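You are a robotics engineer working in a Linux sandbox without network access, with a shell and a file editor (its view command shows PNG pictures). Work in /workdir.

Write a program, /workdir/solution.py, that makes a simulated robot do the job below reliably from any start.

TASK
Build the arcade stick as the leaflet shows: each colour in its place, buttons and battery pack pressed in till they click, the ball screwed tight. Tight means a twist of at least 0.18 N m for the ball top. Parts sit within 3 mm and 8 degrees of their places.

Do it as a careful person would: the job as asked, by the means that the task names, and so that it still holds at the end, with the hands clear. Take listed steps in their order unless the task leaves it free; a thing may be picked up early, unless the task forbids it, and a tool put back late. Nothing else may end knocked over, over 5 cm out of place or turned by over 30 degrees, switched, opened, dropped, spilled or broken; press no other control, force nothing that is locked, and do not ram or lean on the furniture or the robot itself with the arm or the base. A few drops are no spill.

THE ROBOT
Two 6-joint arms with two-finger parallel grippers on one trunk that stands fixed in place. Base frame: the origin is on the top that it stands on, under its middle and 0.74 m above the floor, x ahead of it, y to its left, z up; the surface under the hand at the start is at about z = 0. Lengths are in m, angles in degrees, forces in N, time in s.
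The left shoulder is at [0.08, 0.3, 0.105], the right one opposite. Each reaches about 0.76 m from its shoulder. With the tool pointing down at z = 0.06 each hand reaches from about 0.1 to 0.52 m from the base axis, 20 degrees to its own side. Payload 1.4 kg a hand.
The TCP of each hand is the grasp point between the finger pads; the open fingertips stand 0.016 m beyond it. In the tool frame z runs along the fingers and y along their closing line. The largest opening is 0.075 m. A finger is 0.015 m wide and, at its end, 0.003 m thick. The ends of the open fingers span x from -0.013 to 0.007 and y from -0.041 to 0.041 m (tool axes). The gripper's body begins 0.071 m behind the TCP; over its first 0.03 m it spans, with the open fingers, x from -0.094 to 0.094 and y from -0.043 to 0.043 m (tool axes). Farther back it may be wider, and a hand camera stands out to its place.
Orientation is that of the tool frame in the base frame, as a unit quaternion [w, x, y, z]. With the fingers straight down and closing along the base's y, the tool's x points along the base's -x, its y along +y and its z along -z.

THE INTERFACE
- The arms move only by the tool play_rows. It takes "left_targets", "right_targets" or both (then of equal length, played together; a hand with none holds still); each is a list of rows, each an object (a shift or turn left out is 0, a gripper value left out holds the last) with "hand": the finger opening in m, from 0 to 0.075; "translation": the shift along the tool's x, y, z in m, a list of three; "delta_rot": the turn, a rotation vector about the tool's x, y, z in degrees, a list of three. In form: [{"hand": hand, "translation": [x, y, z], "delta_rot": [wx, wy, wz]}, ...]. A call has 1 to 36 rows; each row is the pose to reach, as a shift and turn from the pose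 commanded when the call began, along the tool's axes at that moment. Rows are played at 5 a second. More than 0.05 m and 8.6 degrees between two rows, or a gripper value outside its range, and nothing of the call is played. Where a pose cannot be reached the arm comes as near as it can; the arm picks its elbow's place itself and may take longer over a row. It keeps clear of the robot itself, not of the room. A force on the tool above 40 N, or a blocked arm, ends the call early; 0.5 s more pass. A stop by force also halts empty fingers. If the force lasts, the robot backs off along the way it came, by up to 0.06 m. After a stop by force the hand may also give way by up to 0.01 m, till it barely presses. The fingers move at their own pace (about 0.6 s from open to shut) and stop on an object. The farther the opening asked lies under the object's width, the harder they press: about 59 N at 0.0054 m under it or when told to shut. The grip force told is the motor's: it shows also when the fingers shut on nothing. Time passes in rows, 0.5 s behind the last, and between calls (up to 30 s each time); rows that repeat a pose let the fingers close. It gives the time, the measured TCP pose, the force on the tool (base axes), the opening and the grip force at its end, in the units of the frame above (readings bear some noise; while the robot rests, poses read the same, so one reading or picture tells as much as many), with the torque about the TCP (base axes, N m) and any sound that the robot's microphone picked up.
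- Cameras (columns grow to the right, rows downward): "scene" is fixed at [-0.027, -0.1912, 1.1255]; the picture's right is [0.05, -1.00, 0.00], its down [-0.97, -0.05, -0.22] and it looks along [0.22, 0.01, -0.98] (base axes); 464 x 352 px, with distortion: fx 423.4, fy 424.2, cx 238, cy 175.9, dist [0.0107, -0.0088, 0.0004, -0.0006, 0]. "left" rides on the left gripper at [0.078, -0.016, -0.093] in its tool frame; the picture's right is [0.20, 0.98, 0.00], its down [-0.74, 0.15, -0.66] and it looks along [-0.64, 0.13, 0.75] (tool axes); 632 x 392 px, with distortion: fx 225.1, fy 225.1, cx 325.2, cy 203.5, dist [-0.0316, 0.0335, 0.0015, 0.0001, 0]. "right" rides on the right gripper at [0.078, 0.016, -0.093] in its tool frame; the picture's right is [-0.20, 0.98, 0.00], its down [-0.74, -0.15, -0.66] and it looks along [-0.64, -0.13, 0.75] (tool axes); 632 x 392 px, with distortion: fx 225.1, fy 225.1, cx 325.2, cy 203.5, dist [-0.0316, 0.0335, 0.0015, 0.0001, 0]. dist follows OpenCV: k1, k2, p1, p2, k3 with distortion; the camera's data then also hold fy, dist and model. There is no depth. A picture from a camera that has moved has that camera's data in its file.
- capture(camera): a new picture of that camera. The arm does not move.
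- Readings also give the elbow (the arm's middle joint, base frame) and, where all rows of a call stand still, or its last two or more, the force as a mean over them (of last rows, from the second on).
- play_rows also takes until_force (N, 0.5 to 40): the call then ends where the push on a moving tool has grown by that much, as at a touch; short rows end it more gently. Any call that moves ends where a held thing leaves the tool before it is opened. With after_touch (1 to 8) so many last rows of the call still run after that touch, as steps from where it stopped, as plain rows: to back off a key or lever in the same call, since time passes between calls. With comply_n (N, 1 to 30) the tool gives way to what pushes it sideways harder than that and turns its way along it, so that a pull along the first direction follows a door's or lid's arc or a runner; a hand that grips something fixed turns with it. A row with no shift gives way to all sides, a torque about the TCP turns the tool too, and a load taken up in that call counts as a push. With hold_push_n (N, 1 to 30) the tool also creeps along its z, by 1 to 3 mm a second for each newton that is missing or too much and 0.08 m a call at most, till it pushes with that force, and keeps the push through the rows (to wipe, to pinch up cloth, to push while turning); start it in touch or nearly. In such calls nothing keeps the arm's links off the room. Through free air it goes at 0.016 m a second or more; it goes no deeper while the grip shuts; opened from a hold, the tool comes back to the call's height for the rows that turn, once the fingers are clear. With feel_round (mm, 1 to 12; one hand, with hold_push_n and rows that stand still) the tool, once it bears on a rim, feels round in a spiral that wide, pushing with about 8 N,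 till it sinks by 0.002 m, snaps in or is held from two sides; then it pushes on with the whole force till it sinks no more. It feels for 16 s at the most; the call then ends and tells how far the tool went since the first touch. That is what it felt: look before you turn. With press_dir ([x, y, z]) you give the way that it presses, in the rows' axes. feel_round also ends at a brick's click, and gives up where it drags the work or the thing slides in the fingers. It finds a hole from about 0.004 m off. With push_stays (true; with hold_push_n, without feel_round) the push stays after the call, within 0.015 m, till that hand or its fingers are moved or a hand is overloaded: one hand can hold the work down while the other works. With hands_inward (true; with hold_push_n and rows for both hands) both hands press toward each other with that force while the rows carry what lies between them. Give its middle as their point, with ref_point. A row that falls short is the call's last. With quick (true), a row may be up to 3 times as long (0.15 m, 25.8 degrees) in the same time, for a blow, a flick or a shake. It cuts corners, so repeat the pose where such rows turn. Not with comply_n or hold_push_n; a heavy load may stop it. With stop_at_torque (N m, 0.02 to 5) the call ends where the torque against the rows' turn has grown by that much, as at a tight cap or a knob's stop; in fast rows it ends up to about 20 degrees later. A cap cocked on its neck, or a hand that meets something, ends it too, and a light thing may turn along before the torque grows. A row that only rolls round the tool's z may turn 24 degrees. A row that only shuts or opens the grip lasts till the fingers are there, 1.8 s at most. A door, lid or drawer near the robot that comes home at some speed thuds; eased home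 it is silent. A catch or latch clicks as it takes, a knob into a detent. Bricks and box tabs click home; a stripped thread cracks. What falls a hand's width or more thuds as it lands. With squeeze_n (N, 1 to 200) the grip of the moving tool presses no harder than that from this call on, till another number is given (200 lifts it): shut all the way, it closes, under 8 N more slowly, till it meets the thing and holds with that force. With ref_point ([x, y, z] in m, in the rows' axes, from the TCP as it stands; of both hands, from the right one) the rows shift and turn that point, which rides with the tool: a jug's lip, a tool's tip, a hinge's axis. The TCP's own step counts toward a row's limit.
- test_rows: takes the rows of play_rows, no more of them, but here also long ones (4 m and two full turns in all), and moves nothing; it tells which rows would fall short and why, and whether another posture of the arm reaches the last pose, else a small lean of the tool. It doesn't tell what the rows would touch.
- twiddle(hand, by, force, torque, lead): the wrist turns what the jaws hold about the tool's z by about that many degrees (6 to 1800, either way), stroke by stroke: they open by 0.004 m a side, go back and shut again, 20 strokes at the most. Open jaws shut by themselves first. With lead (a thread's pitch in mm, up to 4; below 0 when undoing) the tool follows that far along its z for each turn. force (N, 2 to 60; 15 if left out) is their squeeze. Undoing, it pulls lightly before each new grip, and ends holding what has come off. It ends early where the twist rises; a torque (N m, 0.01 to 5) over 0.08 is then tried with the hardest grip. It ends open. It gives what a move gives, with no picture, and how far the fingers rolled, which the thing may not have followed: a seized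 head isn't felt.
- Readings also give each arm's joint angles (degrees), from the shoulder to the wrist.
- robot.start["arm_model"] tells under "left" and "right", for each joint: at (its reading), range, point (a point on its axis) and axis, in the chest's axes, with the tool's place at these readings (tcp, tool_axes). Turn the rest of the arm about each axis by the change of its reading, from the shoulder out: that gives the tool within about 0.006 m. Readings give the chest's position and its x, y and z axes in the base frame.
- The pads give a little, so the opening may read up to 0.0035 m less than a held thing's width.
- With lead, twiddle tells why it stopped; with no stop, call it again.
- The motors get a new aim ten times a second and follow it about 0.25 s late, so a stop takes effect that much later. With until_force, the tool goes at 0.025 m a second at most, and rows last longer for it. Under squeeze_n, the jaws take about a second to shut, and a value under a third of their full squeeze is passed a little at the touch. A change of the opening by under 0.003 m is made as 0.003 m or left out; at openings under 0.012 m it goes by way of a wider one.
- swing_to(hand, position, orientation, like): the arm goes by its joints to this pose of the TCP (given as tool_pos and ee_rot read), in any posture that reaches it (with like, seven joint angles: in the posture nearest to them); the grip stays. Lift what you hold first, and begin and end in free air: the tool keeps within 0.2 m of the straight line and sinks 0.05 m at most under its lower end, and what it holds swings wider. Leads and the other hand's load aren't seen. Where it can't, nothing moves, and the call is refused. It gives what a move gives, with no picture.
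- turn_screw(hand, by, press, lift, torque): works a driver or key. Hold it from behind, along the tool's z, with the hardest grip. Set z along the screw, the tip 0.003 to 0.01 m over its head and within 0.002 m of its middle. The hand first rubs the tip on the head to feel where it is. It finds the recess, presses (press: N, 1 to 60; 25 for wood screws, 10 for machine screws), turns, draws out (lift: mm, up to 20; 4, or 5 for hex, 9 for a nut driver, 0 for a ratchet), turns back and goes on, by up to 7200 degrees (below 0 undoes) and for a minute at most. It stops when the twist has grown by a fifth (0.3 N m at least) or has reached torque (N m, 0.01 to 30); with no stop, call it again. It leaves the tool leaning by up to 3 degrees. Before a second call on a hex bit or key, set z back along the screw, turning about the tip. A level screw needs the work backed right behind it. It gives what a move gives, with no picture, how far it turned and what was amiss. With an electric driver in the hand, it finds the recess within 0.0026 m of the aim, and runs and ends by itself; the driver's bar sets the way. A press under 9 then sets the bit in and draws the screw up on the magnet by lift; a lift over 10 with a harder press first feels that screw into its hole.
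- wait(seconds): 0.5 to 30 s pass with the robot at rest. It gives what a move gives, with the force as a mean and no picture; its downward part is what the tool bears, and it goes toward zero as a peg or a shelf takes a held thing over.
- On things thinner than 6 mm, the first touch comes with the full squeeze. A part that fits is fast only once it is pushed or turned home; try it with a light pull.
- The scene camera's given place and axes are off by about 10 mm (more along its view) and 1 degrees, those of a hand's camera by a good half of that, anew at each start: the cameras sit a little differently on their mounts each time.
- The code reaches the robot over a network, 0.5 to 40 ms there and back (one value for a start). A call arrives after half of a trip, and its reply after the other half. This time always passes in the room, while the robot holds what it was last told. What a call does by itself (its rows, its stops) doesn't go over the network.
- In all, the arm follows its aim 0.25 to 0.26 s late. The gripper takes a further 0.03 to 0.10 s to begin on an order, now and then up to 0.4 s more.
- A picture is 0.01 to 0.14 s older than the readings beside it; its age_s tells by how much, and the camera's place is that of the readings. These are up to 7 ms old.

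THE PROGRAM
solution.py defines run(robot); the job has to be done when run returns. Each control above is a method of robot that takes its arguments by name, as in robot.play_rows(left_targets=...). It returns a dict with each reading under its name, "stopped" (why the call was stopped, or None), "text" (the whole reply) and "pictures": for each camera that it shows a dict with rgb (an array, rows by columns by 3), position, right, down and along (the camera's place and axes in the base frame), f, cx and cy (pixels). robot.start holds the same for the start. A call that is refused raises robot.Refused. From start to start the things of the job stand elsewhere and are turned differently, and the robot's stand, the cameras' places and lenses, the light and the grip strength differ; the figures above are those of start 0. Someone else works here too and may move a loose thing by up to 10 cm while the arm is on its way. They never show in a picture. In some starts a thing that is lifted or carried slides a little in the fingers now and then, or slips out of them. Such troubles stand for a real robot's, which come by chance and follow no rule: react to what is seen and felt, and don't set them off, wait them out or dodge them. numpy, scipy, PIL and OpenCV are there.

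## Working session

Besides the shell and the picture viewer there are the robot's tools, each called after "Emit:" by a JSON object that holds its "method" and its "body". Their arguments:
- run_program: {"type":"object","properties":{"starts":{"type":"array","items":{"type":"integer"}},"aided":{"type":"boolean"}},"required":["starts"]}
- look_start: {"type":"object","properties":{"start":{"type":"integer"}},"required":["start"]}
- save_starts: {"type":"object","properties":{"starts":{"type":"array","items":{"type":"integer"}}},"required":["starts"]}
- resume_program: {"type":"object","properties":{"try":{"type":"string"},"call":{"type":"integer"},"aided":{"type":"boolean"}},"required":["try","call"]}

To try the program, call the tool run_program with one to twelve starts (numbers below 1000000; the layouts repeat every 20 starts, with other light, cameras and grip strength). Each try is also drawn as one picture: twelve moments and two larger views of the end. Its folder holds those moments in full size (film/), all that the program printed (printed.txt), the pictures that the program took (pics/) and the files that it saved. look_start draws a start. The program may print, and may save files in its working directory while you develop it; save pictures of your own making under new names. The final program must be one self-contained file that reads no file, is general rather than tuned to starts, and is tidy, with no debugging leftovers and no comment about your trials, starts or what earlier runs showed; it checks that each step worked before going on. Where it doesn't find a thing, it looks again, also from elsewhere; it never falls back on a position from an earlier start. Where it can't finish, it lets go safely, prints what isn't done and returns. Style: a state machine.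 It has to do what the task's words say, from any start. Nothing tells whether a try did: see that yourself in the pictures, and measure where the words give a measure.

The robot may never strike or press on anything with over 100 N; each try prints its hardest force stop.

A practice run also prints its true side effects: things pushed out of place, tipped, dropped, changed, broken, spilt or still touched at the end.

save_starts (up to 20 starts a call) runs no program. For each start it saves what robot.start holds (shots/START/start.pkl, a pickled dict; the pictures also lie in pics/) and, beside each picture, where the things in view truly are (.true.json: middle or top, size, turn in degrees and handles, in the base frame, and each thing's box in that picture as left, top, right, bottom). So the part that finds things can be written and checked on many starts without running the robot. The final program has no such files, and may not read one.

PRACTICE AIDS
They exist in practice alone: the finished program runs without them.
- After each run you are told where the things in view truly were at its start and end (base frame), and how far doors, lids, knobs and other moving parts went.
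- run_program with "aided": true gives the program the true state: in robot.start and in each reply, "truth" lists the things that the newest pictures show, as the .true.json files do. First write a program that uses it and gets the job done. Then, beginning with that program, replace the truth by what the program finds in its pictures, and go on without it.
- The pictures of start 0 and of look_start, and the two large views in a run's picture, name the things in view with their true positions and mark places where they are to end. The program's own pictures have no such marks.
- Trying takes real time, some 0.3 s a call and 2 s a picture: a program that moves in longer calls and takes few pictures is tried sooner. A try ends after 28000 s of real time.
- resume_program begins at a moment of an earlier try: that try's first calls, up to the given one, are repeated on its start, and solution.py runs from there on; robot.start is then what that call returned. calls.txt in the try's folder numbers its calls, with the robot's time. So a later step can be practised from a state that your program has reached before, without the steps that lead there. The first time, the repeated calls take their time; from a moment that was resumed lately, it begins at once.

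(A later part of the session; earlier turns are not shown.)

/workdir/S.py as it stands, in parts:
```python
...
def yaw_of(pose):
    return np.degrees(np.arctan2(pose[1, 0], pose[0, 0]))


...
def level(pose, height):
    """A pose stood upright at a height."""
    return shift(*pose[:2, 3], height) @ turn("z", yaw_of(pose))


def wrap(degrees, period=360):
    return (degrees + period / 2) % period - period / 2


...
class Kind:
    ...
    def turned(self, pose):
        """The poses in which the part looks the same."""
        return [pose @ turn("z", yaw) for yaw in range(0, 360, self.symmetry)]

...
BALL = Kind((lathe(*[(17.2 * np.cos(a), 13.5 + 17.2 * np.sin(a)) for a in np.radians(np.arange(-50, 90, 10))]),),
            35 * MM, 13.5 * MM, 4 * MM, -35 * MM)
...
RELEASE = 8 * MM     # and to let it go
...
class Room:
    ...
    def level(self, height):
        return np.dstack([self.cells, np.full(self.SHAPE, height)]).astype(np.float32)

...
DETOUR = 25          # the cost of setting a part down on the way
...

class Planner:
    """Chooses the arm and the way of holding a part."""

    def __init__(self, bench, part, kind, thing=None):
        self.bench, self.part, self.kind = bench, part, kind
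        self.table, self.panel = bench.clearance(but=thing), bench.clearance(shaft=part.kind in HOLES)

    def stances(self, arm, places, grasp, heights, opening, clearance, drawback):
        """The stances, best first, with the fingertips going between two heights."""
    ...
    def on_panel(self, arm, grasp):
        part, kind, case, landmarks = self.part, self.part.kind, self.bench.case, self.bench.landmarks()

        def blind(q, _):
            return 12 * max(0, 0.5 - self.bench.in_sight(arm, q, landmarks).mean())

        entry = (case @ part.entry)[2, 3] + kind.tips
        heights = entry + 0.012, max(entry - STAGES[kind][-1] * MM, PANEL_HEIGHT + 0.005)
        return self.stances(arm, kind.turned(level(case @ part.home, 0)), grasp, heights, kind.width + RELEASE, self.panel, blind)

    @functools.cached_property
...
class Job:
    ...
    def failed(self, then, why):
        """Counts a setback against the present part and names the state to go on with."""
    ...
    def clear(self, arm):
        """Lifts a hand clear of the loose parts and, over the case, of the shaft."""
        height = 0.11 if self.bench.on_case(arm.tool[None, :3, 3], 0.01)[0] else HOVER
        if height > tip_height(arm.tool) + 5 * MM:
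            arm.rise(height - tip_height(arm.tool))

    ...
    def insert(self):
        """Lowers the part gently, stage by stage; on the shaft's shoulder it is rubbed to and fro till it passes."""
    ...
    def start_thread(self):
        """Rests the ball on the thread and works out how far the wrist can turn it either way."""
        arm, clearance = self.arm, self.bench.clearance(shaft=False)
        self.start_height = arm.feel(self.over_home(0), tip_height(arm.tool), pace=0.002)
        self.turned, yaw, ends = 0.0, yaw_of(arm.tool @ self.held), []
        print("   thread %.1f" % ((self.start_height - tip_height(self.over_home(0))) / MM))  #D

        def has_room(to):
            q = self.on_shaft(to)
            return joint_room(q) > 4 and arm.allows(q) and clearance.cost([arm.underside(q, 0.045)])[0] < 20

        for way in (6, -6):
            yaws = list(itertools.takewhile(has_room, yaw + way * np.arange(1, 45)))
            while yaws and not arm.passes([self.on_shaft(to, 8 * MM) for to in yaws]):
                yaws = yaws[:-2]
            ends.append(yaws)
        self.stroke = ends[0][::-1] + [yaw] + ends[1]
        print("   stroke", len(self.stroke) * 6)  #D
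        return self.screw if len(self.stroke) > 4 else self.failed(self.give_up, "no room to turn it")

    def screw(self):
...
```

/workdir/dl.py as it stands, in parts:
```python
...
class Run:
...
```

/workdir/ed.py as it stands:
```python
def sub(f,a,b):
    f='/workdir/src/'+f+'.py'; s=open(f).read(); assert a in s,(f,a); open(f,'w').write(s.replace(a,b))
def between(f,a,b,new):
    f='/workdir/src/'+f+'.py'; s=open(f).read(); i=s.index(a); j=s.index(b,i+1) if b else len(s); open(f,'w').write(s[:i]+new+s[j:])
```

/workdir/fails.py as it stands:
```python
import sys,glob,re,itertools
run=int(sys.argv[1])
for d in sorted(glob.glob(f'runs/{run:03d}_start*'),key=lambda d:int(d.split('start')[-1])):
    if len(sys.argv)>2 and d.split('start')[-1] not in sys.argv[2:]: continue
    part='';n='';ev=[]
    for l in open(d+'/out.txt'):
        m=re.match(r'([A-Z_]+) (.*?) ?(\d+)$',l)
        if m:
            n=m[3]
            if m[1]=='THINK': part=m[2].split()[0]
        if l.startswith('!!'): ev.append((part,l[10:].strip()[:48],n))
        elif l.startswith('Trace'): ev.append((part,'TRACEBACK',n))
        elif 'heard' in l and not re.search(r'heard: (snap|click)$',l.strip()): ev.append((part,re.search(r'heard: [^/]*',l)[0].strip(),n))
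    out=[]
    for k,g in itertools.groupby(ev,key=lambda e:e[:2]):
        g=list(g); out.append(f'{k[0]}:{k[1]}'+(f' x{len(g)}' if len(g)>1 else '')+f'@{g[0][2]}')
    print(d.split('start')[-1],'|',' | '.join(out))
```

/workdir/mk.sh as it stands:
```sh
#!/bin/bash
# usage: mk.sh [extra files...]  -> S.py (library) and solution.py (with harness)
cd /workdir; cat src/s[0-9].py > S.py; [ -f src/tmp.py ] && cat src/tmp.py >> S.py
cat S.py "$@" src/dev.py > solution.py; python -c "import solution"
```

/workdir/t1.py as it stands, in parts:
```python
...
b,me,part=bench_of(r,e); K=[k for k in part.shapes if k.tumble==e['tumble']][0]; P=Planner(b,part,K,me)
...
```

Emit:
{"method": "run_program", "body": {"starts": [1012,1033,1054,1075,1096,1117,1138,1159,1162,1183,1206,1229], "aided": true}}

```text
start 1012: the program ran to its end; ended at 1084 s after 671 calls; force stops 0; side effects: none; picture: runs/032_start1012/film.png
truly, at the start (base frame, m): arcade stick case middle [0.261, -0.343, 0.044], turned -86.0 degrees; dust cover middle [0.314, -0.147, 0.004], turned -76.0 degrees; lever sleeve middle [0.386, -0.14, 0.011], turned -50.0 degrees; red arcade button middle [0.257, -0.544, 0.014], turned -70.0 degrees; yellow arcade button middle [0.099, -0.087, 0.014], turned -63.0 degrees; green arcade button middle [0.241, -0.639, 0.014], turned -100.0 degrees; blue arcade button middle [0.171, -0.097, 0.014], turned -124.0 degrees; orange arcade button middle [0.092, -0.594, 0.014], turned -100.0 degrees; white arcade button middle [0.245, -0.044, 0.014], turned -93.0 degrees; purple arcade button middle [0.249, -0.133, 0.014], turned -89.0 degrees; pink arcade button middle [0.082, -0.516, 0.014], turned -88.0 degrees; small black button middle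 [0.397, -0.486, 0.014], turned -84.0 degrees; small black button middle [0.326, -0.541, 0.014], turned -89.0 degrees; battery pack middle [0.387, -0.601, 0.016], turned -81.0 degrees; ball top middle [0.421, -0.089, 0.016], turned -114.0 degrees; leaflet middle [0.536, -0.362, 0.133], turned -87.0 degrees
truly, at the end (base frame, m): arcade stick case middle [0.26, -0.344, 0.044], turned -86.0 degrees; dust cover middle [0.233, -0.25, 0.05], turned -152.0 degrees; red arcade button middle [0.264, -0.331, 0.046], turned -6.0 degrees; yellow arcade button middle [0.276, -0.375, 0.046], turned -170.0 degrees; green arcade button middle [0.279, -0.419, 0.046], turned -55.0 degrees; blue arcade button middle [0.276, -0.463, 0.046], turned 90.0 degrees; orange arcade button middle [0.218, -0.334, 0.046], turned 115.0 degrees; white arcade button middle [0.23, -0.378, 0.046], turned -108.0 degrees; purple arcade button middle [0.233, -0.421, 0.046], turned 116.0 degrees; pink arcade button middle [0.23, -0.466, 0.046], turned -124.0 degrees; small black button middle [0.33, -0.447, 0.046], turned 30.0 degrees; small black button middle [0.327, -0.401, 0.046], turned 15.0 degrees; battery pack middle [0.312, -0.265, 0.042], turned -86.0 degrees; ball top middle [0.232, -0.25, 0.091], turned -162.0 degrees; leaflet middle [0.536, -0.362, 0.133], turned -87.0 degrees
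The arcade stick is built.
END calls 671 pics 108 real 1357 sim 1084.5

start 1033: the program ran to its end; ended at 1223 s after 755 calls; force stops 0; side effects: none; picture: runs/032_start1033/film.png
truly, at the start (base frame, m): arcade stick case middle [0.298, -0.038, 0.044], turned -86.0 degrees; dust cover middle [0.312, 0.181, 0.004], turned -69.0 degrees; lever sleeve middle [0.384, 0.182, 0.011], turned -64.0 degrees; red arcade button middle [0.275, -0.234, 0.014], turned -92.0 degrees; yellow arcade button middle [0.13, 0.17, 0.014], turned -121.0 degrees; green arcade button middle [0.379, -0.319, 0.014], turned -97.0 degrees; blue arcade button middle [0.066, 0.145, 0.014], turned -78.0 degrees; orange arcade button middle [0.173, -0.325, 0.014], turned -90.0 degrees; white arcade button middle [0.212, 0.249, 0.014], turned -99.0 degrees; purple arcade button middle [0.223, 0.192, 0.014], turned -75.0 degrees; pink arcade button middle [0.167, -0.237, 0.014], turned -120.0 degrees; small black button middle [0.382, -0.231, 0.014], turned -87.0 degrees; small black button middle [0.325, -0.245, 0.014], turned -100.0 degrees; battery pack middle [0.465, -0.266, 0.016], turned -89.0 degrees; ball top middle [0.377, 0.233, 0.016], turned -69.0 degrees; folded white t-shirt middle [0.294, 0.42, 0.031], turned -89.0 degrees
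truly, at the end (base frame, m): arcade stick case middle [0.297, -0.037, 0.044], turned -86.0 degrees; dust cover middle [0.269, 0.056, 0.05], turned -84.0 degrees; lever sleeve middle [0.269, 0.056, 0.065], turned 10.0 degrees; red arcade button middle [0.301, -0.025, 0.046], turned -17.0 degrees; yellow arcade button middle [0.314, -0.068, 0.046], turned -156.0 degrees; green arcade button middle [0.317, -0.112, 0.046], turned -3.0 degrees; blue arcade button middle [0.314, -0.156, 0.046], turned -94.0 degrees; orange arcade button middle [0.255, -0.028, 0.046], turned -137.0 degrees; white arcade button middle [0.268, -0.072, 0.046], turned 166.0 degrees; purple arcade button middle [0.271, -0.115, 0.047], turned -131.0 degrees; pink arcade button middle [0.268, -0.16, 0.046], turned 164.0 degrees; small black button middle [0.368, -0.141, 0.046], turned 59.0 degrees; small black button middle [0.365, -0.095, 0.046], turned -46.0 degrees; battery pack middle [0.348, 0.041, 0.042], turned -86.0 degrees; ball top middle [0.269, 0.056, 0.091], turned -158.0 degrees; folded white t-shirt middle [0.294, 0.42, 0.031], turned -89.0 degrees
The arcade stick is built.
END calls 755 pics 110 real 1427 sim 1223.5

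start 1054: the program ran to its end; ended at 1056 s after 643 calls; force stops 0; side effects: none; picture: runs/032_start1054/film.png
truly, at the start (base frame, m): arcade stick case middle [0.229, -0.217, 0.044], turned -91.0 degrees; dust cover middle [0.289, -0.022, 0.004], turned -89.0 degrees; lever sleeve middle [0.368, 0.04, 0.011], turned -77.0 degrees; red arcade button middle [0.133, -0.425, 0.014], turned -117.0 degrees; yellow arcade button middle [0.105, -0.01, 0.014], turned -77.0 degrees; green arcade button middle [0.254, -0.453, 0.014], turned -101.0 degrees; blue arcade button middle [0.073, -0.09, 0.014], turned -77.0 degrees; orange arcade button middle [0.24, -0.538, 0.014], turned -53.0 degrees; white arcade button middle [0.245, 0.044, 0.014], turned -122.0 degrees; purple arcade button middle [0.201, -0.025, 0.014], turned -79.0 degrees; pink arcade button middle [0.191, -0.437, 0.014], turned -96.0 degrees; small black button middle [0.348, -0.399, 0.014], turned -84.0 degrees; small black button middle [0.307, -0.549, 0.014], turned -98.0 degrees; battery pack middle [0.379, -0.516, 0.016], turned -94.0 degrees; ball top middle [0.379, -0.007, 0.016], turned -95.0 degrees; folded white t-shirt middle [0.294, 0.22, 0.031], turned -89.0 degrees
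truly, at the end (base frame, m): arcade stick case middle [0.229, -0.217, 0.044], turned -91.0 degrees; dust cover middle [0.209, -0.122, 0.05], turned -151.0 degrees; lever sleeve middle [0.208, -0.122, 0.065], turned 143.0 degrees; red arcade button middle [0.233, -0.205, 0.046], turned 5.0 degrees; yellow arcade button middle [0.243, -0.249, 0.046], turned -29.0 degrees; green arcade button middle [0.242, -0.293, 0.046], turned 18.0 degrees; blue arcade button middle [0.235, -0.337, 0.046], turned -29.0 degrees; orange arcade button middle [0.187, -0.204, 0.046], turned -94.0 degrees; white arcade button middle [0.197, -0.248, 0.046], turned -131.0 degrees; purple arcade button middle [0.196, -0.292, 0.046], turned -171.0 degrees; pink arcade button middle [0.189, -0.336, 0.046], turned -118.0 degrees; small black button middle [0.291, -0.326, 0.046], turned 75.0 degrees; small black button middle [0.291, -0.28, 0.046], turned -78.0 degrees; battery pack middle [0.286, -0.143, 0.042], turned 89.0 degrees; ball top middle [0.208, -0.122, 0.091], turned 139.0 degrees; leaflet middle [0.521, -0.263, 0.133], turned -90.0 degrees
The arcade stick is built.
END calls 643 pics 107 real 1312 sim 1056.5

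start 1075: the program ran to its end; ended at 1054 s after 656 calls; force stops 0; side effects: none; picture: runs/032_start1075/film.png
truly, at the start (base frame, m): arcade stick case middle [0.23, -0.236, 0.044], turned -92.0 degrees; dust cover middle [0.343, -0.04, 0.004], turned -88.0 degrees; lever sleeve middle [0.261, 0.069, 0.011], turned -83.0 degrees; red arcade button middle [0.363, -0.359, 0.014], turned -70.0 degrees; yellow arcade button middle [0.172, 0.038, 0.014], turned -126.0 degrees; green arcade button middle [0.266, -0.462, 0.014], turned -101.0 degrees; blue arcade button middle [0.068, -0.107, 0.014], turned -54.0 degrees; orange arcade button middle [0.108, -0.45, 0.014], turned -108.0 degrees; white arcade button middle [0.152, -0.027, 0.014], turned -70.0 degrees; purple arcade button middle [0.247, -0.006, 0.014], turned -72.0 degrees; pink arcade button middle [0.189, -0.439, 0.014], turned -86.0 degrees; small black button middle [0.32, -0.424, 0.014], turned -79.0 degrees; small black button middle [0.252, -0.542, 0.014], turned -109.0 degrees; battery pack middle [0.379, -0.5, 0.016], turned -76.0 degrees; ball top middle [0.373, 0.033, 0.016], turned -110.0 degrees; folded white t-shirt middle [0.294, 0.22, 0.031], turned -89.0 degrees
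truly, at the end (base frame, m): arcade stick case middle [0.23, -0.236, 0.044], turned -92.0 degrees; dust cover middle [0.211, -0.14, 0.05], turned -161.0 degrees; lever sleeve middle [0.211, -0.14, 0.065], turned -89.0 degrees; red arcade button middle [0.234, -0.224, 0.046], turned -141.0 degrees; yellow arcade button middle [0.242, -0.268, 0.046], turned -139.0 degrees; green arcade button middle [0.241, -0.312, 0.046], turned 169.0 degrees; blue arcade button middle [0.233, -0.356, 0.046], turned -176.0 degrees; orange arcade button middle [0.188, -0.222, 0.046], turned -81.0 degrees; white arcade button middle [0.197, -0.267, 0.046], turned 178.0 degrees; purple arcade button middle [0.195, -0.311, 0.046], turned -164.0 degrees; pink arcade button middle [0.188, -0.355, 0.046], turned 31.0 degrees; small black button middle [0.289, -0.346, 0.046], turned 38.0 degrees; small black button middle [0.29, -0.3, 0.046], turned -132.0 degrees; battery pack middle [0.288, -0.163, 0.042], turned 88.0 degrees; ball top middle [0.211, -0.14, 0.091], turned 103.0 degrees; leaflet middle [0.525, -0.211, 0.133], turned -88.0 degrees
The arcade stick is built.
END calls 656 pics 108 real 1289 sim 1054.1

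start 1096: the program ran to its end; ended at 1196 s after 713 calls; force stops 0; side effects: none; picture: runs/032_start1096/film.png
truly, at the start (base frame, m): arcade stick case middle [0.289, -0.236, 0.044], turned -81.0 degrees; dust cover middle [0.315, -0.006, 0.004], turned -91.0 degrees; lever sleeve middle [0.329, 0.064, 0.011], turned -104.0 degrees; red arcade button middle [0.265, -0.446, 0.014], turned -107.0 degrees; yellow arcade button middle [0.188, 0.053, 0.014], turned -104.0 degrees; green arcade button middle [0.244, -0.511, 0.014], turned -108.0 degrees; blue arcade button middle [0.118, -0.129, 0.014], turned -111.0 degrees; orange arcade button middle [0.06, -0.454, 0.014], turned -118.0 degrees; white arcade button middle [0.274, 0.046, 0.014], turned -91.0 degrees; purple arcade button middle [0.378, -0.016, 0.014], turned -68.0 degrees; pink arcade button middle [0.14, -0.419, 0.014], turned -91.0 degrees; small black button middle [0.324, -0.451, 0.014], turned -97.0 degrees; small black button middle [0.302, -0.538, 0.014], turned -81.0 degrees; battery pack middle [0.403, -0.465, 0.016], turned -83.0 degrees; ball top middle [0.382, 0.054, 0.016], turned -115.0 degrees; folded white t-shirt middle [0.294, 0.22, 0.031], turned -89.0 degrees
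truly, at the end (base frame, m): arcade stick case middle [0.289, -0.236, 0.044], turned -81.0 degrees; dust cover middle [0.253, -0.146, 0.05], turned -113.0 degrees; lever sleeve middle [0.253, -0.146, 0.065], turned 113.0 degrees; red arcade button middle [0.291, -0.224, 0.046], turned -67.0 degrees; yellow arcade button middle [0.308, -0.266, 0.046], turned -105.0 degrees; green arcade button middle [0.314, -0.309, 0.046], turned 122.0 degrees; blue arcade button middle [0.315, -0.354, 0.046], turned -162.0 degrees; orange arcade button middle [0.246, -0.231, 0.046], turned 21.0 degrees; white arcade button middle [0.262, -0.273, 0.046], turned -102.0 degrees; purple arcade button middle [0.269, -0.316, 0.046], turned 70.0 degrees; pink arcade button middle [0.269, -0.361, 0.046], turned 137.0 degrees; small black button middle [0.367, -0.334, 0.046], turned 13.0 degrees; small black button middle [0.361, -0.288, 0.046], turned -51.0 degrees; battery pack middle [0.333, -0.154, 0.042], turned -81.0 degrees; ball top middle [0.253, -0.146, 0.091], turned -29.0 degrees; leaflet middle [0.571, -0.171, 0.133], turned -86.0 degrees
The arcade stick is built.
END calls 713 pics 111 real 1470 sim 1196.5

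start 1117: the program ran to its end; ended at 1063 s after 677 calls; force stops 0; side effects: none; picture: runs/032_start1117/film.png
truly, at the start (base frame, m): arcade stick case middle [0.227, -0.229, 0.044], turned -92.0 degrees; dust cover middle [0.34, -0.024, 0.004], turned -83.0 degrees; lever sleeve middle [0.32, 0.065, 0.011], turned -97.0 degrees; red arcade button middle [0.25, -0.43, 0.014], turned -110.0 degrees; yellow arcade button middle [0.115, -0.041, 0.014], turned -85.0 degrees; green arcade button middle [0.257, -0.528, 0.014], turned -102.0 degrees; blue arcade button middle [0.178, -0.019, 0.014], turned -116.0 degrees; orange arcade button middle [0.124, -0.44, 0.014], turned -86.0 degrees; white arcade button middle [0.262, 0.041, 0.014], turned -85.0 degrees; purple arcade button middle [0.26, -0.024, 0.014], turned -107.0 degrees; pink arcade button middle [0.181, -0.434, 0.014], turned -92.0 degrees; small black button middle [0.378, -0.326, 0.014], turned -124.0 degrees; small black button middle [0.419, -0.499, 0.014], turned -117.0 degrees; battery pack middle [0.494, -0.435, 0.016], turned -59.0 degrees; ball top middle [0.382, -0.108, 0.016], turned -100.0 degrees; folded white t-shirt middle [0.294, 0.22, 0.031], turned -89.0 degrees
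truly, at the end (base frame, m): arcade stick case middle [0.227, -0.229, 0.044], turned -92.0 degrees; dust cover middle [0.209, -0.134, 0.05], turned -112.0 degrees; red arcade button middle [0.232, -0.217, 0.046], turned -33.0 degrees; yellow arcade button middle [0.24, -0.262, 0.046], turned -87.0 degrees; green arcade button middle [0.239, -0.306, 0.046], turned -35.0 degrees; blue arcade button middle [0.231, -0.349, 0.046], turned -121.0 degrees; orange arcade button middle [0.186, -0.216, 0.046], turned 2.0 degrees; white arcade button middle [0.194, -0.26, 0.046], turned -128.0 degrees; purple arcade button middle [0.193, -0.304, 0.046], turned 150.0 degrees; small black button middle [0.286, -0.339, 0.046], turned 53.0 degrees; small black button middle [0.288, -0.293, 0.046], turned -40.0 degrees; battery pack middle [0.286, -0.156, 0.042], turned 88.0 degrees; ball top middle [0.209, -0.133, 0.091], turned -155.0 degrees; leaflet middle [0.555, -0.135, 0.133], turned -95.0 degrees
The arcade stick is built.
END calls 677 pics 108 real 1311 sim 1063.2

start 1138: the program ran to its end; ended at 1958 s after 1472 calls; force stops 0; side effects: none; picture: runs/032_start1138/film.png
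truly, at the start (base frame, m): arcade stick case middle [0.252, -0.212, 0.044], turned -89.0 degrees; dust cover middle [0.329, -0.025, 0.004], turned -98.0 degrees; lever sleeve middle [0.391, -0.064, 0.011], turned -79.0 degrees; red arcade button middle [0.256, -0.406, 0.014], turned -84.0 degrees; yellow arcade button middle [0.09, 0.034, 0.014], turned -113.0 degrees; green arcade button middle [0.26, -0.473, 0.014], turned -99.0 degrees; blue arcade button middle [0.07, -0.075, 0.014], turned -58.0 degrees; orange arcade button middle [0.08, -0.451, 0.014], turned -59.0 degrees; white arcade button middle [0.22, 0.036, 0.014], turned -76.0 degrees; purple arcade button middle [0.193, -0.021, 0.014], turned -97.0 degrees; pink arcade button middle [0.169, -0.421, 0.014], turned -82.0 degrees; small black button middle [0.324, -0.445, 0.014], turned -84.0 degrees; small black button middle [0.269, -0.555, 0.014], turned -122.0 degrees; battery pack middle [0.431, -0.494, 0.016], turned -79.0 degrees; ball top middle [0.367, 0.035, 0.016], turned -88.0 degrees; folded white t-shirt middle [0.294, 0.22, 0.031], turned -89.0 degrees
truly, at the end (base frame, m): arcade stick case middle [0.217, -0.201, 0.044], turned -89.0 degrees; dust cover middle [0.194, -0.107, 0.05], turned -146.0 degrees; lever sleeve middle [0.194, -0.106, 0.065], turned 178.0 degrees; red arcade button middle [0.221, -0.189, 0.046], turned 8.0 degrees; yellow arcade button middle [0.231, -0.233, 0.046], turned -3.0 degrees; green arcade button middle [0.232, -0.277, 0.046], turned 3.0 degrees; blue arcade button middle [0.226, -0.321, 0.046], turned 10.0 degrees; orange arcade button middle [0.175, -0.19, 0.046], turned 63.0 degrees; white arcade button middle [0.185, -0.234, 0.046],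 turned -175.0 degrees; purple arcade button middle [0.186, -0.278, 0.046], turned 144.0 degrees; pink arcade button middle [0.18, -0.322, 0.046], turned -141.0 degrees; small black button middle [0.28, -0.263, 0.046], turned -3.0 degrees; small black button middle [0.281, -0.309, 0.046], turned -80.0 degrees; battery pack middle [0.272, -0.126, 0.042], turned 91.0 degrees; ball top middle [0.194, -0.106, 0.091], turned 150.0 degrees; folded white t-shirt middle [0.294, 0.22, 0.031], turned -89.0 degrees
The arcade stick is built.
END calls 1472 pics 107 real 2694 sim 1957.7

start 1159: the program ran to its end; ended at 1038 s after 633 calls; force stops 0; side effects: none; picture: runs/032_start1159/film.png
truly, at the start (base frame, m): arcade stick case middle [0.277, -0.325, 0.044], turned -83.0 degrees; dust cover middle [0.322, -0.111, 0.004], turned -77.0 degrees; lever sleeve middle [0.308, -0.038, 0.011], turned -121.0 degrees; red arcade button middle [0.266, -0.528, 0.014], turned -85.0 degrees; yellow arcade button middle [0.08, -0.152, 0.014], turned -114.0 degrees; green arcade button middle [0.266, -0.644, 0.014], turned -112.0 degrees; blue arcade button middle [0.152, -0.123, 0.014], turned -95.0 degrees; orange arcade button middle [0.134, -0.634, 0.014], turned -70.0 degrees; white arcade button middle [0.239, -0.043, 0.014], turned -121.0 degrees; purple arcade button middle [0.238, -0.115, 0.014], turned -63.0 degrees; small black button middle [0.333, -0.548, 0.014], turned -100.0 degrees; small black button middle [0.334, -0.632, 0.014], turned -93.0 degrees; battery pack middle [0.419, -0.581, 0.016], turned -60.0 degrees; ball top middle [0.393, -0.077, 0.016], turned -121.0 degrees; leaflet middle [0.54, -0.248, 0.133], turned -93.0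 degrees; folded white t-shirt middle [0.294, 0.12, 0.031], turned -89.0 degrees
truly, at the end (base frame, m): arcade stick case middle [0.277, -0.325, 0.044], turned -83.0 degrees; dust cover middle [0.243, -0.234, 0.05], turned -109.0 degrees; lever sleeve middle [0.243, -0.233, 0.065], turned -84.0 degrees; red arcade button middle [0.279, -0.312, 0.046], turned -15.0 degrees; yellow arcade button middle [0.295, -0.355, 0.046], turned -85.0 degrees; green arcade button middle [0.301, -0.398, 0.046], turned 128.0 degrees; blue arcade button middle [0.3, -0.443, 0.046], turned 154.0 degrees; orange arcade button middle [0.234, -0.318, 0.046], turned -72.0 degrees; white arcade button middle [0.249, -0.361, 0.046], turned 87.0 degrees; purple arcade button middle [0.255, -0.404, 0.046], turned 126.0 degrees; pink arcade button middle [0.255, -0.449, 0.046], turned -117.0 degrees; small black button middle [0.347, -0.378, 0.046], turned 8.0 degrees; small black button middle [0.353, -0.424, 0.046], turned -34.0 degrees; battery pack middle [0.322, -0.243, 0.042], turned -82.0 degrees; ball top middle [0.243, -0.233, 0.091], turned 149.0 degrees; leaflet middle [0.54, -0.248, 0.133], turned -93.0 degrees
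The arcade stick is built.
END calls 633 pics 115 real 1330 sim 1037.8

start 1162: the program ran to its end; ended at 1242 s after 742 calls; force stops 0; side effects: none; picture: runs/032_start1162/film.png
truly, at the start (base frame, m): arcade stick case middle [0.282, -0.144, 0.044], turned -94.0 degrees; dust cover middle [0.34, 0.085, 0.004], turned -63.0 degrees; lever sleeve middle [0.31, 0.139, 0.011], turned -61.0 degrees; red arcade button middle [0.249, -0.337, 0.014], turned -99.0 degrees; yellow arcade button middle [0.153, 0.148, 0.014], turned -60.0 degrees; green arcade button middle [0.256, -0.414, 0.014], turned -107.0 degrees; blue arcade button middle [0.099, 0.008, 0.014], turned -97.0 degrees; white arcade button middle [0.238, 0.136, 0.014], turned -126.0 degrees; purple arcade button middle [0.254, 0.059, 0.014], turned -92.0 degrees; small black button middle [0.393, -0.345, 0.014], turned -69.0 degrees; small black button middle [0.313, -0.451, 0.014], turned -83.0 degrees; battery pack middle [0.384, -0.421, 0.016], turned -83.0 degrees; ball top middle [0.425, 0.126, 0.016], turned -100.0 degrees; folded white t-shirt middle [0.294, 0.32, 0.031], turned -89.0 degrees; folded yellow t-shirt middle [0.286, 0.312, 0.01], turned -91.0 degrees; leaflet middle [0.555, -0.179, 0.133], turned -98.0 degrees
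truly, at the end (base frame, m): arcade stick case middle [0.283, -0.144, 0.044], turned -94.0 degrees; dust cover middle [0.268, -0.048, 0.05], turned -167.0 degrees; lever sleeve middle [0.267, -0.047, 0.065], turned 174.0 degrees; red arcade button middle [0.287, -0.132, 0.046], turned 18.0 degrees; yellow arcade button middle [0.294, -0.177, 0.046], turned 35.0 degrees; green arcade button middle [0.292, -0.22, 0.046], turned -20.0 degrees; blue arcade button middle [0.283, -0.264, 0.046], turned -91.0 degrees; orange arcade button middle [0.242, -0.129, 0.046], turned 75.0 degrees; white arcade button middle [0.249, -0.174, 0.046], turned -179.0 degrees; purple arcade button middle [0.246, -0.217, 0.046], turned -96.0 degrees; pink arcade button middle [0.237, -0.261, 0.046], turned 91.0 degrees; small black button middle [0.338, -0.256, 0.046], turned 97.0 degrees; small black button middle [0.341, -0.21, 0.046], turned -58.0 degrees; battery pack middle [0.344, -0.073, 0.042], turned 86.0 degrees; ball top middle [0.267, -0.047, 0.091], turned 76.0 degrees; folded white t-shirt middle [0.294, 0.32, 0.031], turned -89.0 degrees
The arcade stick is built.
END calls 742 pics 113 real 1520 sim 1242.1

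start 1183: the program ran to its end; ended at 1176 s after 715 calls; force stops 0; side effects: none; picture: runs/032_start1183/film.png
truly, at the start (base frame, m): arcade stick case middle [0.258, -0.023, 0.044], turned -85.0 degrees; dust cover middle [0.321, 0.182, 0.004], turned -110.0 degrees; lever sleeve middle [0.404, 0.112, 0.011], turned -113.0 degrees; red arcade button middle [0.371, -0.252, 0.014], turned -89.0 degrees; yellow arcade button middle [0.124, 0.21, 0.014], turned -115.0 degrees; green arcade button middle [0.25, -0.266, 0.014], turned -74.0 degrees; blue arcade button middle [0.076, 0.077, 0.014], turned -71.0 degrees; orange arcade button middle [0.141, -0.298, 0.014], turned -71.0 degrees; white arcade button middle [0.217, 0.247, 0.014], turned -110.0 degrees; purple arcade button middle [0.239, 0.181, 0.014], turned -122.0 degrees; pink arcade button middle [0.094, -0.152, 0.014], turned -96.0 degrees; small black button middle [0.307, -0.25, 0.014], turned -68.0 degrees; small black button middle [0.324, -0.332, 0.014], turned -55.0 degrees; battery pack middle [0.466, -0.236, 0.016], turned -75.0 degrees; ball top middle [0.392, 0.252, 0.016], turned -99.0 degrees; folded white t-shirt middle [0.294, 0.42, 0.031], turned -89.0 degrees
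truly, at the end (base frame, m): arcade stick case middle [0.258, -0.023, 0.044], turned -85.0 degrees; dust cover middle [0.227, 0.07, 0.05], turned -176.0 degrees; lever sleeve middle [0.227, 0.07, 0.065], turned -40.0 degrees; red arcade button middle [0.261, -0.011, 0.046], turned -53.0 degrees; yellow arcade button middle [0.275, -0.054, 0.046], turned -51.0 degrees; green arcade button middle [0.279, -0.097, 0.046], turned 21.0 degrees; blue arcade button middle [0.277, -0.142, 0.046], turned 20.0 degrees; orange arcade button middle [0.215, -0.015, 0.046], turned 16.0 degrees; white arcade button middle [0.229, -0.058, 0.046], turned -156.0 degrees; purple arcade button middle [0.233, -0.102, 0.046], turned -167.0 degrees; pink arcade button middle [0.232, -0.146, 0.046], turned -112.0 degrees; small black button middle [0.331, -0.125, 0.046], turned -4.0 degrees; small black button middle [0.327, -0.079, 0.046], turned 10.0 degrees; battery pack middle [0.307, 0.057, 0.042], turned -85.0 degrees; ball top middle [0.227, 0.07, 0.091], turned -14.0 degrees; folded white t-shirt middle [0.294, 0.42, 0.031], turned -89.0 degrees
The arcade stick is built.
END calls 715 pics 111 real 1464 sim 1176.1

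start 1206: the program ran to its end; ended at 1073 s after 668 calls; force stops 0; side effects: none; picture: runs/032_start1206/film.png
truly, at the start (base frame, m): arcade stick case middle [0.252, -0.027, 0.044], turned -97.0 degrees; dust cover middle [0.369, 0.179, 0.004], turned -92.0 degrees; lever sleeve middle [0.315, 0.178, 0.011], turned -107.0 degrees; red arcade button middle [0.245, -0.245, 0.014], turned -70.0 degrees; yellow arcade button middle [0.098, 0.127, 0.014], turned -71.0 degrees; green arcade button middle [0.255, -0.329, 0.014], turned -72.0 degrees; blue arcade button middle [0.193, 0.208, 0.014], turned -69.0 degrees; orange arcade button middle [0.188, -0.299, 0.014], turned -81.0 degrees; white arcade button middle [0.274, 0.231, 0.014], turned -88.0 degrees; purple arcade button middle [0.262, 0.181, 0.014], turned -92.0 degrees; pink arcade button middle [0.099, -0.162, 0.014], turned -90.0 degrees; small black button middle [0.391, -0.199, 0.014], turned -81.0 degrees; small black button middle [0.444, -0.276, 0.014], turned -80.0 degrees; battery pack middle [0.376, -0.272, 0.016], turned -86.0 degrees; ball top middle [0.383, 0.254, 0.016], turned -99.0 degrees; folded white t-shirt middle [0.294, 0.42, 0.031], turned -89.0 degrees
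truly, at the end (base frame, m): arcade stick case middle [0.252, -0.026, 0.044], turned -97.0 degrees; dust cover middle [0.241, 0.07, 0.05], turned -89.0 degrees; lever sleeve middle [0.241, 0.071, 0.065], turned -159.0 degrees; red arcade button middle [0.257, -0.015, 0.046], turned -7.0 degrees; yellow arcade button middle [0.262, -0.06, 0.046], turned 51.0 degrees; green arcade button middle [0.256, -0.103, 0.046], turned -9.0 degrees; blue arcade button middle [0.245, -0.146, 0.046], turned -71.0 degrees; orange arcade button middle [0.211, -0.009, 0.046], turned -47.0 degrees; white arcade button middle [0.216, -0.054, 0.046], turned -145.0 degrees; purple arcade button middle [0.211, -0.098, 0.046], turned -60.0 degrees; pink arcade button middle [0.2, -0.141, 0.046], turned -147.0 degrees; small black button middle [0.301, -0.141, 0.046], turned 63.0 degrees; small black button middle [0.307, -0.095, 0.046], turned -45.0 degrees; battery pack middle [0.316, 0.041, 0.042], turned 84.0 degrees; ball top middle [0.241, 0.071, 0.091], turned 139.0 degrees; folded white t-shirt middle [0.294, 0.42, 0.031], turned -89.0 degrees
The arcade stick is built.
END calls 668 pics 108 real 1280 sim 1073.2

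start 1229: the program ran to its end; ended at 1098 s after 679 calls; force stops 0; side effects: none; picture: runs/032_start1229/film.png
truly, at the start (base frame, m): arcade stick case middle [0.21, -0.226, 0.044], turned -91.0 degrees; dust cover middle [0.409, -0.043, 0.004], turned -69.0 degrees; lever sleeve middle [0.352, -0.067, 0.011], turned -104.0 degrees; red arcade button middle [0.246, -0.445, 0.014], turned -68.0 degrees; yellow arcade button middle [0.174, 0.046, 0.014], turned -92.0 degrees; green arcade button middle [0.27, -0.542, 0.014], turned -93.0 degrees; blue arcade button middle [0.136, -0.012, 0.014], turned -87.0 degrees; orange arcade button middle [0.163, -0.498, 0.014], turned -101.0 degrees; white arcade button middle [0.245, 0.038, 0.014], turned -99.0 degrees; purple arcade button middle [0.214, -0.031, 0.014], turned -83.0 degrees; pink arcade button middle [0.101, -0.441, 0.014], turned -91.0 degrees; small black button middle [0.319, -0.434, 0.014], turned -88.0 degrees; small black button middle [0.354, -0.482, 0.014], turned -71.0 degrees; battery pack middle [0.371, -0.391, 0.016], turned -91.0 degrees; ball top middle [0.467, -0.002, 0.016], turned -86.0 degrees; leaflet middle [0.539, -0.301, 0.133], turned -95.0 degrees
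truly, at the end (base frame, m): arcade stick case middle [0.21, -0.226, 0.044], turned -91.0 degrees; dust cover middle [0.189, -0.131, 0.05], turned -97.0 degrees; red arcade button middle [0.214, -0.214, 0.046], turned -10.0 degrees; orange arcade button middle [0.168, -0.214, 0.046], turned -102.0 degrees; white arcade button middle [0.178, -0.258, 0.046], turned -130.0 degrees; pink arcade button middle [0.171, -0.346, 0.046], turned -91.0 degrees; small black button middle [0.272, -0.289, 0.046], turned -8.0 degrees; small black button middle [0.272, -0.335, 0.046], turned 50.0 degrees; battery pack middle [0.267, -0.152, 0.042], turned -91.0 degrees; ball top middle [0.189, -0.131, 0.091], turned 80.0 degrees; leaflet middle [0.539, -0.301, 0.133], turned -95.0 degrees
The arcade stick is built.
END calls 679 pics 111 real 1410 sim 1097.7
```

```bash
cd /workdir; python fails.py 032; grep -c EXCEPTION runs/032_start*/out.txt | grep -v ":0"; cat trk.py; python - <<'EOF'
from dl import *
r=Run(32,1138); last=None
for e in r.caps:
    for t in e['r'].get('truth') or []:
        if t['name']=='arcade stick case' and (t['centre'],t['yaw'])!=last: last=(t['centre'],t['yaw']); print(e['n'],e['r']['time_s'] if 'time_s' in e['r'] else '',last)
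EOF
grep -E "^(THINK|START_THREAD|SCREW|TIGHTEN|REGRIP)|stroke" runs/032_start1138/out.txt | tr '\n' ';' | cut -c1-1500
```

```text
1012 | 
1033 | blue:set down for a new grasp@226
1054 | 
1075 | green:not where it was@143
1096 | sleeve:it does not go in x3@547
1117 | dust:not where it was@484
1138 | 
1159 | 
1162 | orange:something is in the way@214 | pink:set down for a new grasp@352 | sleeve:it does not go in x2@566
1183 | orange:set down for a new grasp@241 | select:it does not go in@490
1206 | blue:it does not go in@206
1229 | dust:it does not go in@464 | ball:set down for a new grasp@544
from dl import *
import sys
r=Run(int(sys.argv[1]),int(sys.argv[2])); name=sys.argv[3]; a,b=int(sys.argv[4]),int(sys.argv[5]); S=dict((n,s) for n,s,_ in states(r))
for e in r.L:
    if 'r' in e and a<=e['n']<=b and e['call'] not in('test_rows',):
        T=e['r'].get('truth') or []; t=tpart(T,name); rr=e['r']; h=sys.argv[6] if len(sys.argv)>6 else 'right'
        try: C=tcase(T); rel=mm((inv(C@PART[name].home)@np.r_[t['centre'],1])[:3]).round()
        except Exception: rel=None
        if h+'_tool_pos' in rr: print(e['n'],e['call'][:4],mm(rr[h+'_tool_pos']),rr[h+'_opening'],rr[h+'_ft_force'],rel,t and t['tilt'],S.get(e['n'],''))
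4  ([0.252, -0.212, 0.044], -89.0)
14  ([0.217, -0.201, 0.044], -89.0)
THINK red button 73;THINK yellow button 106;THINK green button 145;THINK blue button 185;THINK orange button 227;THINK white button 259;THINK purple button 292;THINK pink button 322;THINK battery pack 353;THINK select button 393;THINK start button 423;THINK dust cover 457;THINK sleeve 485;THINK ball top 520;START_THREAD  553;   stroke 30;SCREW  555;REGRIP  557;SCREW  560;REGRIP  562;SCREW  572;REGRIP  574;SCREW  577;TIGHTEN  580;SCREW  587;REGRIP  589;SCREW  592;REGRIP  594;SCREW  597;TIGHTEN  600;REGRIP  606;SCREW  609;REGRIP  611;SCREW  614;REGRIP  616;SCREW  619;REGRIP  621;SCREW  625;TIGHTEN  628;SCREW  635;TIGHTEN  638;REGRIP  640;SCREW  643;REGRIP  645;SCREW  649;REGRIP  651;SCREW  654;REGRIP  656;SCREW  659;TIGHTEN  662;SCREW  669;REGRIP  671;SCREW  674;REGRIP  676;SCREW  679;REGRIP  681;SCREW  684;REGRIP  686;SCREW  689;TIGHTEN  692;SCREW  699;REGRIP  701;SCREW  704;REGRIP  706;SCREW  709;TIGHTEN  712;REGRIP  718;SCREW  721;REGRIP  723;SCREW  726;TIGHTEN  729;REGRIP  735;SCREW  739;TIGHTEN  742;SCREW  749;REGRIP  751;SCREW  754;TIGHTEN  757;REGRIP  763;SCREW  766;REGRIP  768;SCREW  772;REGRIP  774;SCREW  777;TIGHTEN  780;SCREW  787;TIGHTEN  790;REGRIP  792;SCREW  795;TIGHTEN  798;REGRIP  804;SCREW  807;REGRIP  809;SCREW  813;REGRIP  815;SCREW  818;REGRIP  820;SCREW  823;REGRIP  825;SCREW  829;TIGHTEN  832;REGRIP  838;SCREW  841;REGRIP  843;SCREW  846;TIGHTEN  849;SCREW  856;TIGHTEN  859;REGRIP  861;SCREW  864;REGRIP  866;SCREW  869;REGRIP  871;SCREW  875;TIGHTEN  878;
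```

```bash
cd /workdir && cat t1.py | head -30; grep -A12 "^INSERT" runs/032_start1138/out.txt | tail -14 | cut -c1-220; for r in 028 032; do grep -h "stroke" runs/${r}_start*/out.txt | tr -d '\n'; echo; done; python - <<'EOF'
from dl import *
r=Run(32,1138)
for e in r.L:
    if 'r' in e and 545<=e['n']<=556: print(e['n'],e['call'],e['r'].get('right_joint angles'),e['r']['text'][:300] if e['call']=='test_rows' else '')
    if 'r' in e and 10<=e['n']<=14: print(e['n'],e['call'],e['r'].get('right_tool_pos'),e['r'].get('right_ft_force'),[(t['centre']) for t in e['r'].get('truth') or [] if 'case' in t['name']])
for e in r.L:
    if 'r' in e and e['n']<=10: print(e['n'],e['call'],e['r'].get('left_tool_pos'),[(t['centre']) for t in e['r'].get('truth') or [] if 'case' in t['name']])
EOF
```

```text
from snap import *
import sys
r=Run(int(sys.argv[1]),int(sys.argv[2])); e=[e for e in r.L if e['call']=='snap' and e['n']>=int(sys.argv[3])][0]
b,me,part=bench_of(r,e); K=[k for k in part.shapes if k.tumble==e['tumble']][0]; P=Planner(b,part,K,me)
print(e['part'],e['tumble'],mm(e['place'][:2,3]),[(t.colour,round(t.kind.height*1e3),mm(t.pose[:2,3]).round()) for t in b.things],P.table.walls,[a.elbow_room for a in b.arms],[mm(a.foot[:2,3]) for a in b.arms])
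for arm in b.arms:
  res=[]
  for tilt,lean,flip in itertools.product(TILTS,(0,)+LEANS,(0,180) if K.tumble else (0,)):
    f=P.on_table(arm,K.turned(level(e['place'],0)),turn('z',flip)@K.grasp(tilt,lean)); res+=[(round(s.cost),round(max(arm.crowding(arm.joints_for(p),.042) for p in s.poses)),tilt,lean) for s in f[:1]]
  print(arm.name,sorted(res)[:5],P.takers.get(arm))
h=P.table.heights; im=cv2.applyColorMap((np.clip(h/.2,0,1)**.5*255).astype('u1'),cv2.COLORMAP_JET)[::-1,::-1][50:170,130:340]
cv2.imwrite('v/a.png',cv2.resize(im,None,fx=3,fy=3,interpolation=cv2.INTER_NEAREST))
--
INSERT  552
   insert gap 0.6 push 2.0 [-0.41 -0.1  -0.63  0.09 -0.13  0.2 ]
START_THREAD  553
   thread -6.9
   stroke 30
SCREW  555
   turned 0 twist 0.01 z 86.9 [('arcad', [0.217, -0.201, 0.044], -89.0, 0), ('ball ', [0.194, -0.106, 0.097], 175.0, 0)]
REGRIP  557
SCREW  560
   turned 24 twist -0.02 z 86.7 [('arcad', [0.217, -0.201, 0.044], -89.0, 0), ('ball ', [0.194, -0.106, 0.097], 151.0, 0)]
REGRIP  562
SCREW  572
   turned 47 twist 0.06 z 85.6 [('arcad', [0.217, -0.201, 0.044], -89.0, 0), ('ball ', [0.194, -0.106, 0.097], 127.0, 0)]
   stroke 258   stroke 246   stroke 240   stroke 246   stroke 252   stroke 264   stroke 240   stroke 246   stroke 258   stroke 246   stroke 240   stroke 240
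   stroke 252   stroke 240   stroke 246   stroke 246   stroke 246   stroke 246   stroke 30   stroke 252   stroke 240   stroke 246   stroke 240   stroke 246
10 capture None None [[0.252, -0.212, 0.044]]
11 play_rows [0.2482, -0.2974, 0.1486] [-1.7, -0.5, -1.0] [[0.217, -0.201, 0.044]]
12 play_rows [0.2059, -0.3022, 0.2472] [1.4, 0.2, -1.4] [[0.217, -0.201, 0.044]]
13 play_rows [0.206, -0.3022, 0.2473] [0.3, 0.2, -0.8] [[0.217, -0.201, 0.044]]
14 capture None None [[0.217, -0.201, 0.044]]
545 capture None 
546 play_rows [0.1, -20.3, 0.0, 50.4, 39.9, 89.5, -0.1] 
547 capture None 
548 play_rows [0.1, -20.3, 0.0, 50.4, 39.9, 89.5, -0.1] 
549 play_rows [0.1, -20.3, 0.0, 50.4, 39.9, 89.5, -0.1] 
550 play_rows [0.1, -20.3, 0.0, 50.4, 39.9, 89.5, -0.1] 
551 play_rows [0.1, -20.3, 0.0, 50.4, 39.9, 89.5, -0.1] 
552 play_rows [0.1, -20.2, 0.0, 50.4, 39.9, 89.5, -0.1] 
553 play_rows [0.1, -20.2, 0.0, 50.3, 39.9, 89.5, -0.1] 
554 play_rows [0.1, -20.2, 0.0, 50.3, 39.9, 89.5, -0.1] 
555 test_rows None every row is in reach
556 play_rows [0.1, -20.2, 0.0, 50.3, 39.9, 89.5, -0.1] 
1 play_rows [0.2495, 0.2997, 0.1498] [[0.252, -0.212, 0.044]]
2 play_rows [0.2027, 0.3014, 0.2409] [[0.252, -0.212, 0.044]]
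3 play_rows [0.2027, 0.3014, 0.2409] [[0.252, -0.212, 0.044]]
4 capture None [[0.252, -0.212, 0.044]]
5 play_rows [0.2023, 0.3021, 0.2418] [[0.252, -0.212, 0.044]]
6 capture None [[0.252, -0.212, 0.044]]
7 play_rows [0.2027, 0.3019, 0.2421] [[0.252, -0.212, 0.044]]
8 capture None [[0.252, -0.212, 0.044]]
9 play_rows [0.2027, 0.3016, 0.2421] [[0.252, -0.212, 0.044]]
10 capture None [[0.252, -0.212, 0.044]]
```

```bash
cd /workdir && cat > /tmp/e.py <<'EOF'
import sys; sys.path.insert(0,'/workdir')
from ed import *
sub('s7','''        return self.stances(arm, kind.turned(level(case @ part.home, 0)), grasp, heights, kind.width + RELEASE, self.panel, blind)
''','''        stances = self.stances(arm, kind.turned(level(case @ part.home, 0)), grasp, heights, kind.width + RELEASE, self.panel, blind)
        return by_stroke(stances) if kind is BALL else stances
''')
sub('s7','''class Planner:''','''def by_stroke(stances):
    """The stances, best first, with a cost added to those from which the wrist cannot turn far."""
    free = np.array([yaw_of(stance.place) for stance in stances if stance.cost < DETOUR])
    for stance in stances:
        stance.cost += 8 * max(0, 9 - np.sum(np.abs(wrap(free - yaw_of(stance.place))) < 85))
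    return sorted(stances, key=lambda stance: stance.cost)


class Planner:''')
sub('s8','''        return self.screw if len(self.stroke) > 4 else self.failed(self.give_up, "no room to turn it")
''','''        if len(self.stroke) > 4:
            return self.screw
        self.part.placed, self.stroke = False, []
        self.clear(arm)
        return self.failed(self.set_down, "no room to turn it")
''')
EOF
python /tmp/e.py; ./mk.sh; cat snap.py; python t1.py 32 1138 519 | cut -c1-250 | tail -2; python t1.py 32 1229 519 | cut -c1-250 | tail -2; cat ins.py; python ins.py 32 insert | grep -E "sleeve|dust" | cut -c1-230
```

```text
from dl import *
import sys
def bench_of(r,e):
    b=Bench(FakeRobot(r.st)); b.room.heights=e['heights'].astype(np.float32); b.case=e['case']; me=None
    KS={(round(k.width,4),round(k.height,4)):k for k in sum(TOPPLED.values(),())+(BIG_BUTTON,SMALL_BUTTON,COVER,SLEEVE,PACK,BALL)}
    for w,h,c,p,isme in e['things']:
        t=Thing([Sighting(KS[round(w,4),round(h,4)],c,p,.5,np.array([0,0,1.]))]); b.things.append(t)
        if isme: me=t
    for p,pl in zip(b.parts,e['placed']): p.placed=pl
    for a,(base,off,mount,er,cal) in zip(b.arms,e['arms']):
        a.base,a.offsets,a.mount,a.elbow_room,a.calibrated=base,off,mount,er,cal
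        lk=[x for x in r.looks if x['h']==a.name][3]; v=r.view(lk); hand=v.covered([carry(inv(mount),p) for p in fingers(.015)+[PALM]]); v.hidden=cv2.dilate(np.pad(hand[1:-1,1:-1],1,constant_values=1),disc(20)); a.lens=v
    return b,me,[p for p in b.parts if p.name==e['part']][0]
def gaps(arm,q,opening):
    balls=hand_balls(arm.side,round(opening,3)); out=[]
    shoulder,*_,read=links(arm.side,q)
    for tool in (read,shift(*read[:3, 3] - arm.tool_at(q)[:3, 3]) @ arm.tool_at(q)):
        boxes=[(foot(arm.side),(0,0,-73),(20,86,14),22),(shoulder,(0,0,0),(0,0,0),44),(shoulder,(0,0,130),(15,15,130),15)]
        for frame,middle,half,rounding in boxes:
            beyond=np.abs(carry(inv(frame)@tool,balls[:,:3])/MM-middle)-half
            out.append((np.linalg.norm(np.maximum(beyond,0),axis=1)-rounding-balls[:,3]/MM).min())
    return np.array(out)
if __name__=='__main__':
    r=Run(int(sys.argv[1]),int(sys.argv[2])); S=[e for e in r.L if e['call']=='snap']; print([(e['n'],e['part']) for e in S]); e=S[int(sys.argv[3])]
    b,me,part=bench_of(r,e); K=part.kind; cl=b.clearance(but=me); arm=b.arms[1]
    print('place',mm(e['place'][:3,3]),'base',mm(arm.base[:3,3]),arm.offsets,'walls',cl.walls,'true',[t['centre'] for t in r.truth.values() if t['name'].startswith(part.colour)])
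    res=[]
    for tilt in range(-40,41,10):
      for lean in (0,10,-10,17,-17):
        for yaw in range(0,360,10):
            place=level(e['place'],0)@turn('z',yaw-yaw_of(e['place'])); g=K.grasp(tilt,lean); P=[with_tips_at(place@g,h) for h in (HOVER,0)]; Q=[arm.joints_for(p) for p in P]
            if min(joint_room(q) for q in Q)<2: continue
            U=np.array([arm.underside(q,.048) for q in Q]); wall=max(6000*np.maximum(0,(-s*U[...,1]).max()+.01-br) for s,br in cl.walls)
            c=cl.cost(U).max(); cr=max(arm.crowding(q,.048) for q in Q); G=np.min([gaps(arm,q,.048) for q in Q],0)
            res.append((c+cr,tilt,lean,yaw,wall,c-wall,cr,all(arm.allows(q) for q in Q),G,Q[1]))
    for key in (lambda x:x[0],lambda x:x[0]+3*abs(x[2])):
        res.sort(key=key)
        for x in res[:8]: print('%.0f tilt %d lean %d yaw %d wall %.0f map %.0f crowd %.0f'%x[:7],x[7],x[8].round(),x[9].round())
        print()
    h=cl.heights; im=cv2.applyColorMap((np.clip(h/.2,0,1)**.5*255).astype('u1'),cv2.COLORMAP_JET)[::-1,::-1][70:,180:320]
    cv2.imwrite('v/a.png',cv2.resize(im,None,fx=5,fy=5,interpolation=cv2.INTER_NEAREST))
left [(0, 0, -30, -17), (0, 0, -30, -10), (0, 0, -30, 0), (0, 0, -30, 10), (0, 0, -30, 17)] (np.float64(71.3673887519419), 0)
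right [(0, 0, -30, -17), (0, 0, -30, -10), (0, 0, -30, 0), (0, 0, -30, 10), (0, 0, -30, 17)] (np.float64(0.22733474592812178), 0)
left [(0, 0, -30, -17), (0, 0, -30, -10), (0, 0, -30, 0), (0, 0, -30, 10), (0, 0, -30, 17)] None
right [(0, 0, -30, -17), (0, 0, -30, -10), (0, 0, -30, 0), (0, 0, -30, 10), (0, 0, -20, -17)] (np.float64(0.05684649520083793), 0)
import sys,glob,re
run=int(sys.argv[1]); pat=sys.argv[2]
for d in sorted(glob.glob(f'runs/{run:03d}_start*'),key=lambda d:int(d.split('start')[-1])):
    part='';o=[];first=False
    for l in open(d+'/out.txt'):
        m=re.match(r'([A-Z_]+) (.*?) ?(\d+)$',l)
        if m:
            first=True
            if m[1]=='THINK': part=m[2][:3]
        if l.strip().startswith(pat):
            x=[float(a) for a in re.findall(r'-?\d+\.?\d*',l)]
            o.append((f' {part}:' if first else '>')+'%.0f/%.0f(%.0f,%.0f)'%tuple(x[:4])); first=False
    print(d.split('start')[-1],''.join(o))
```

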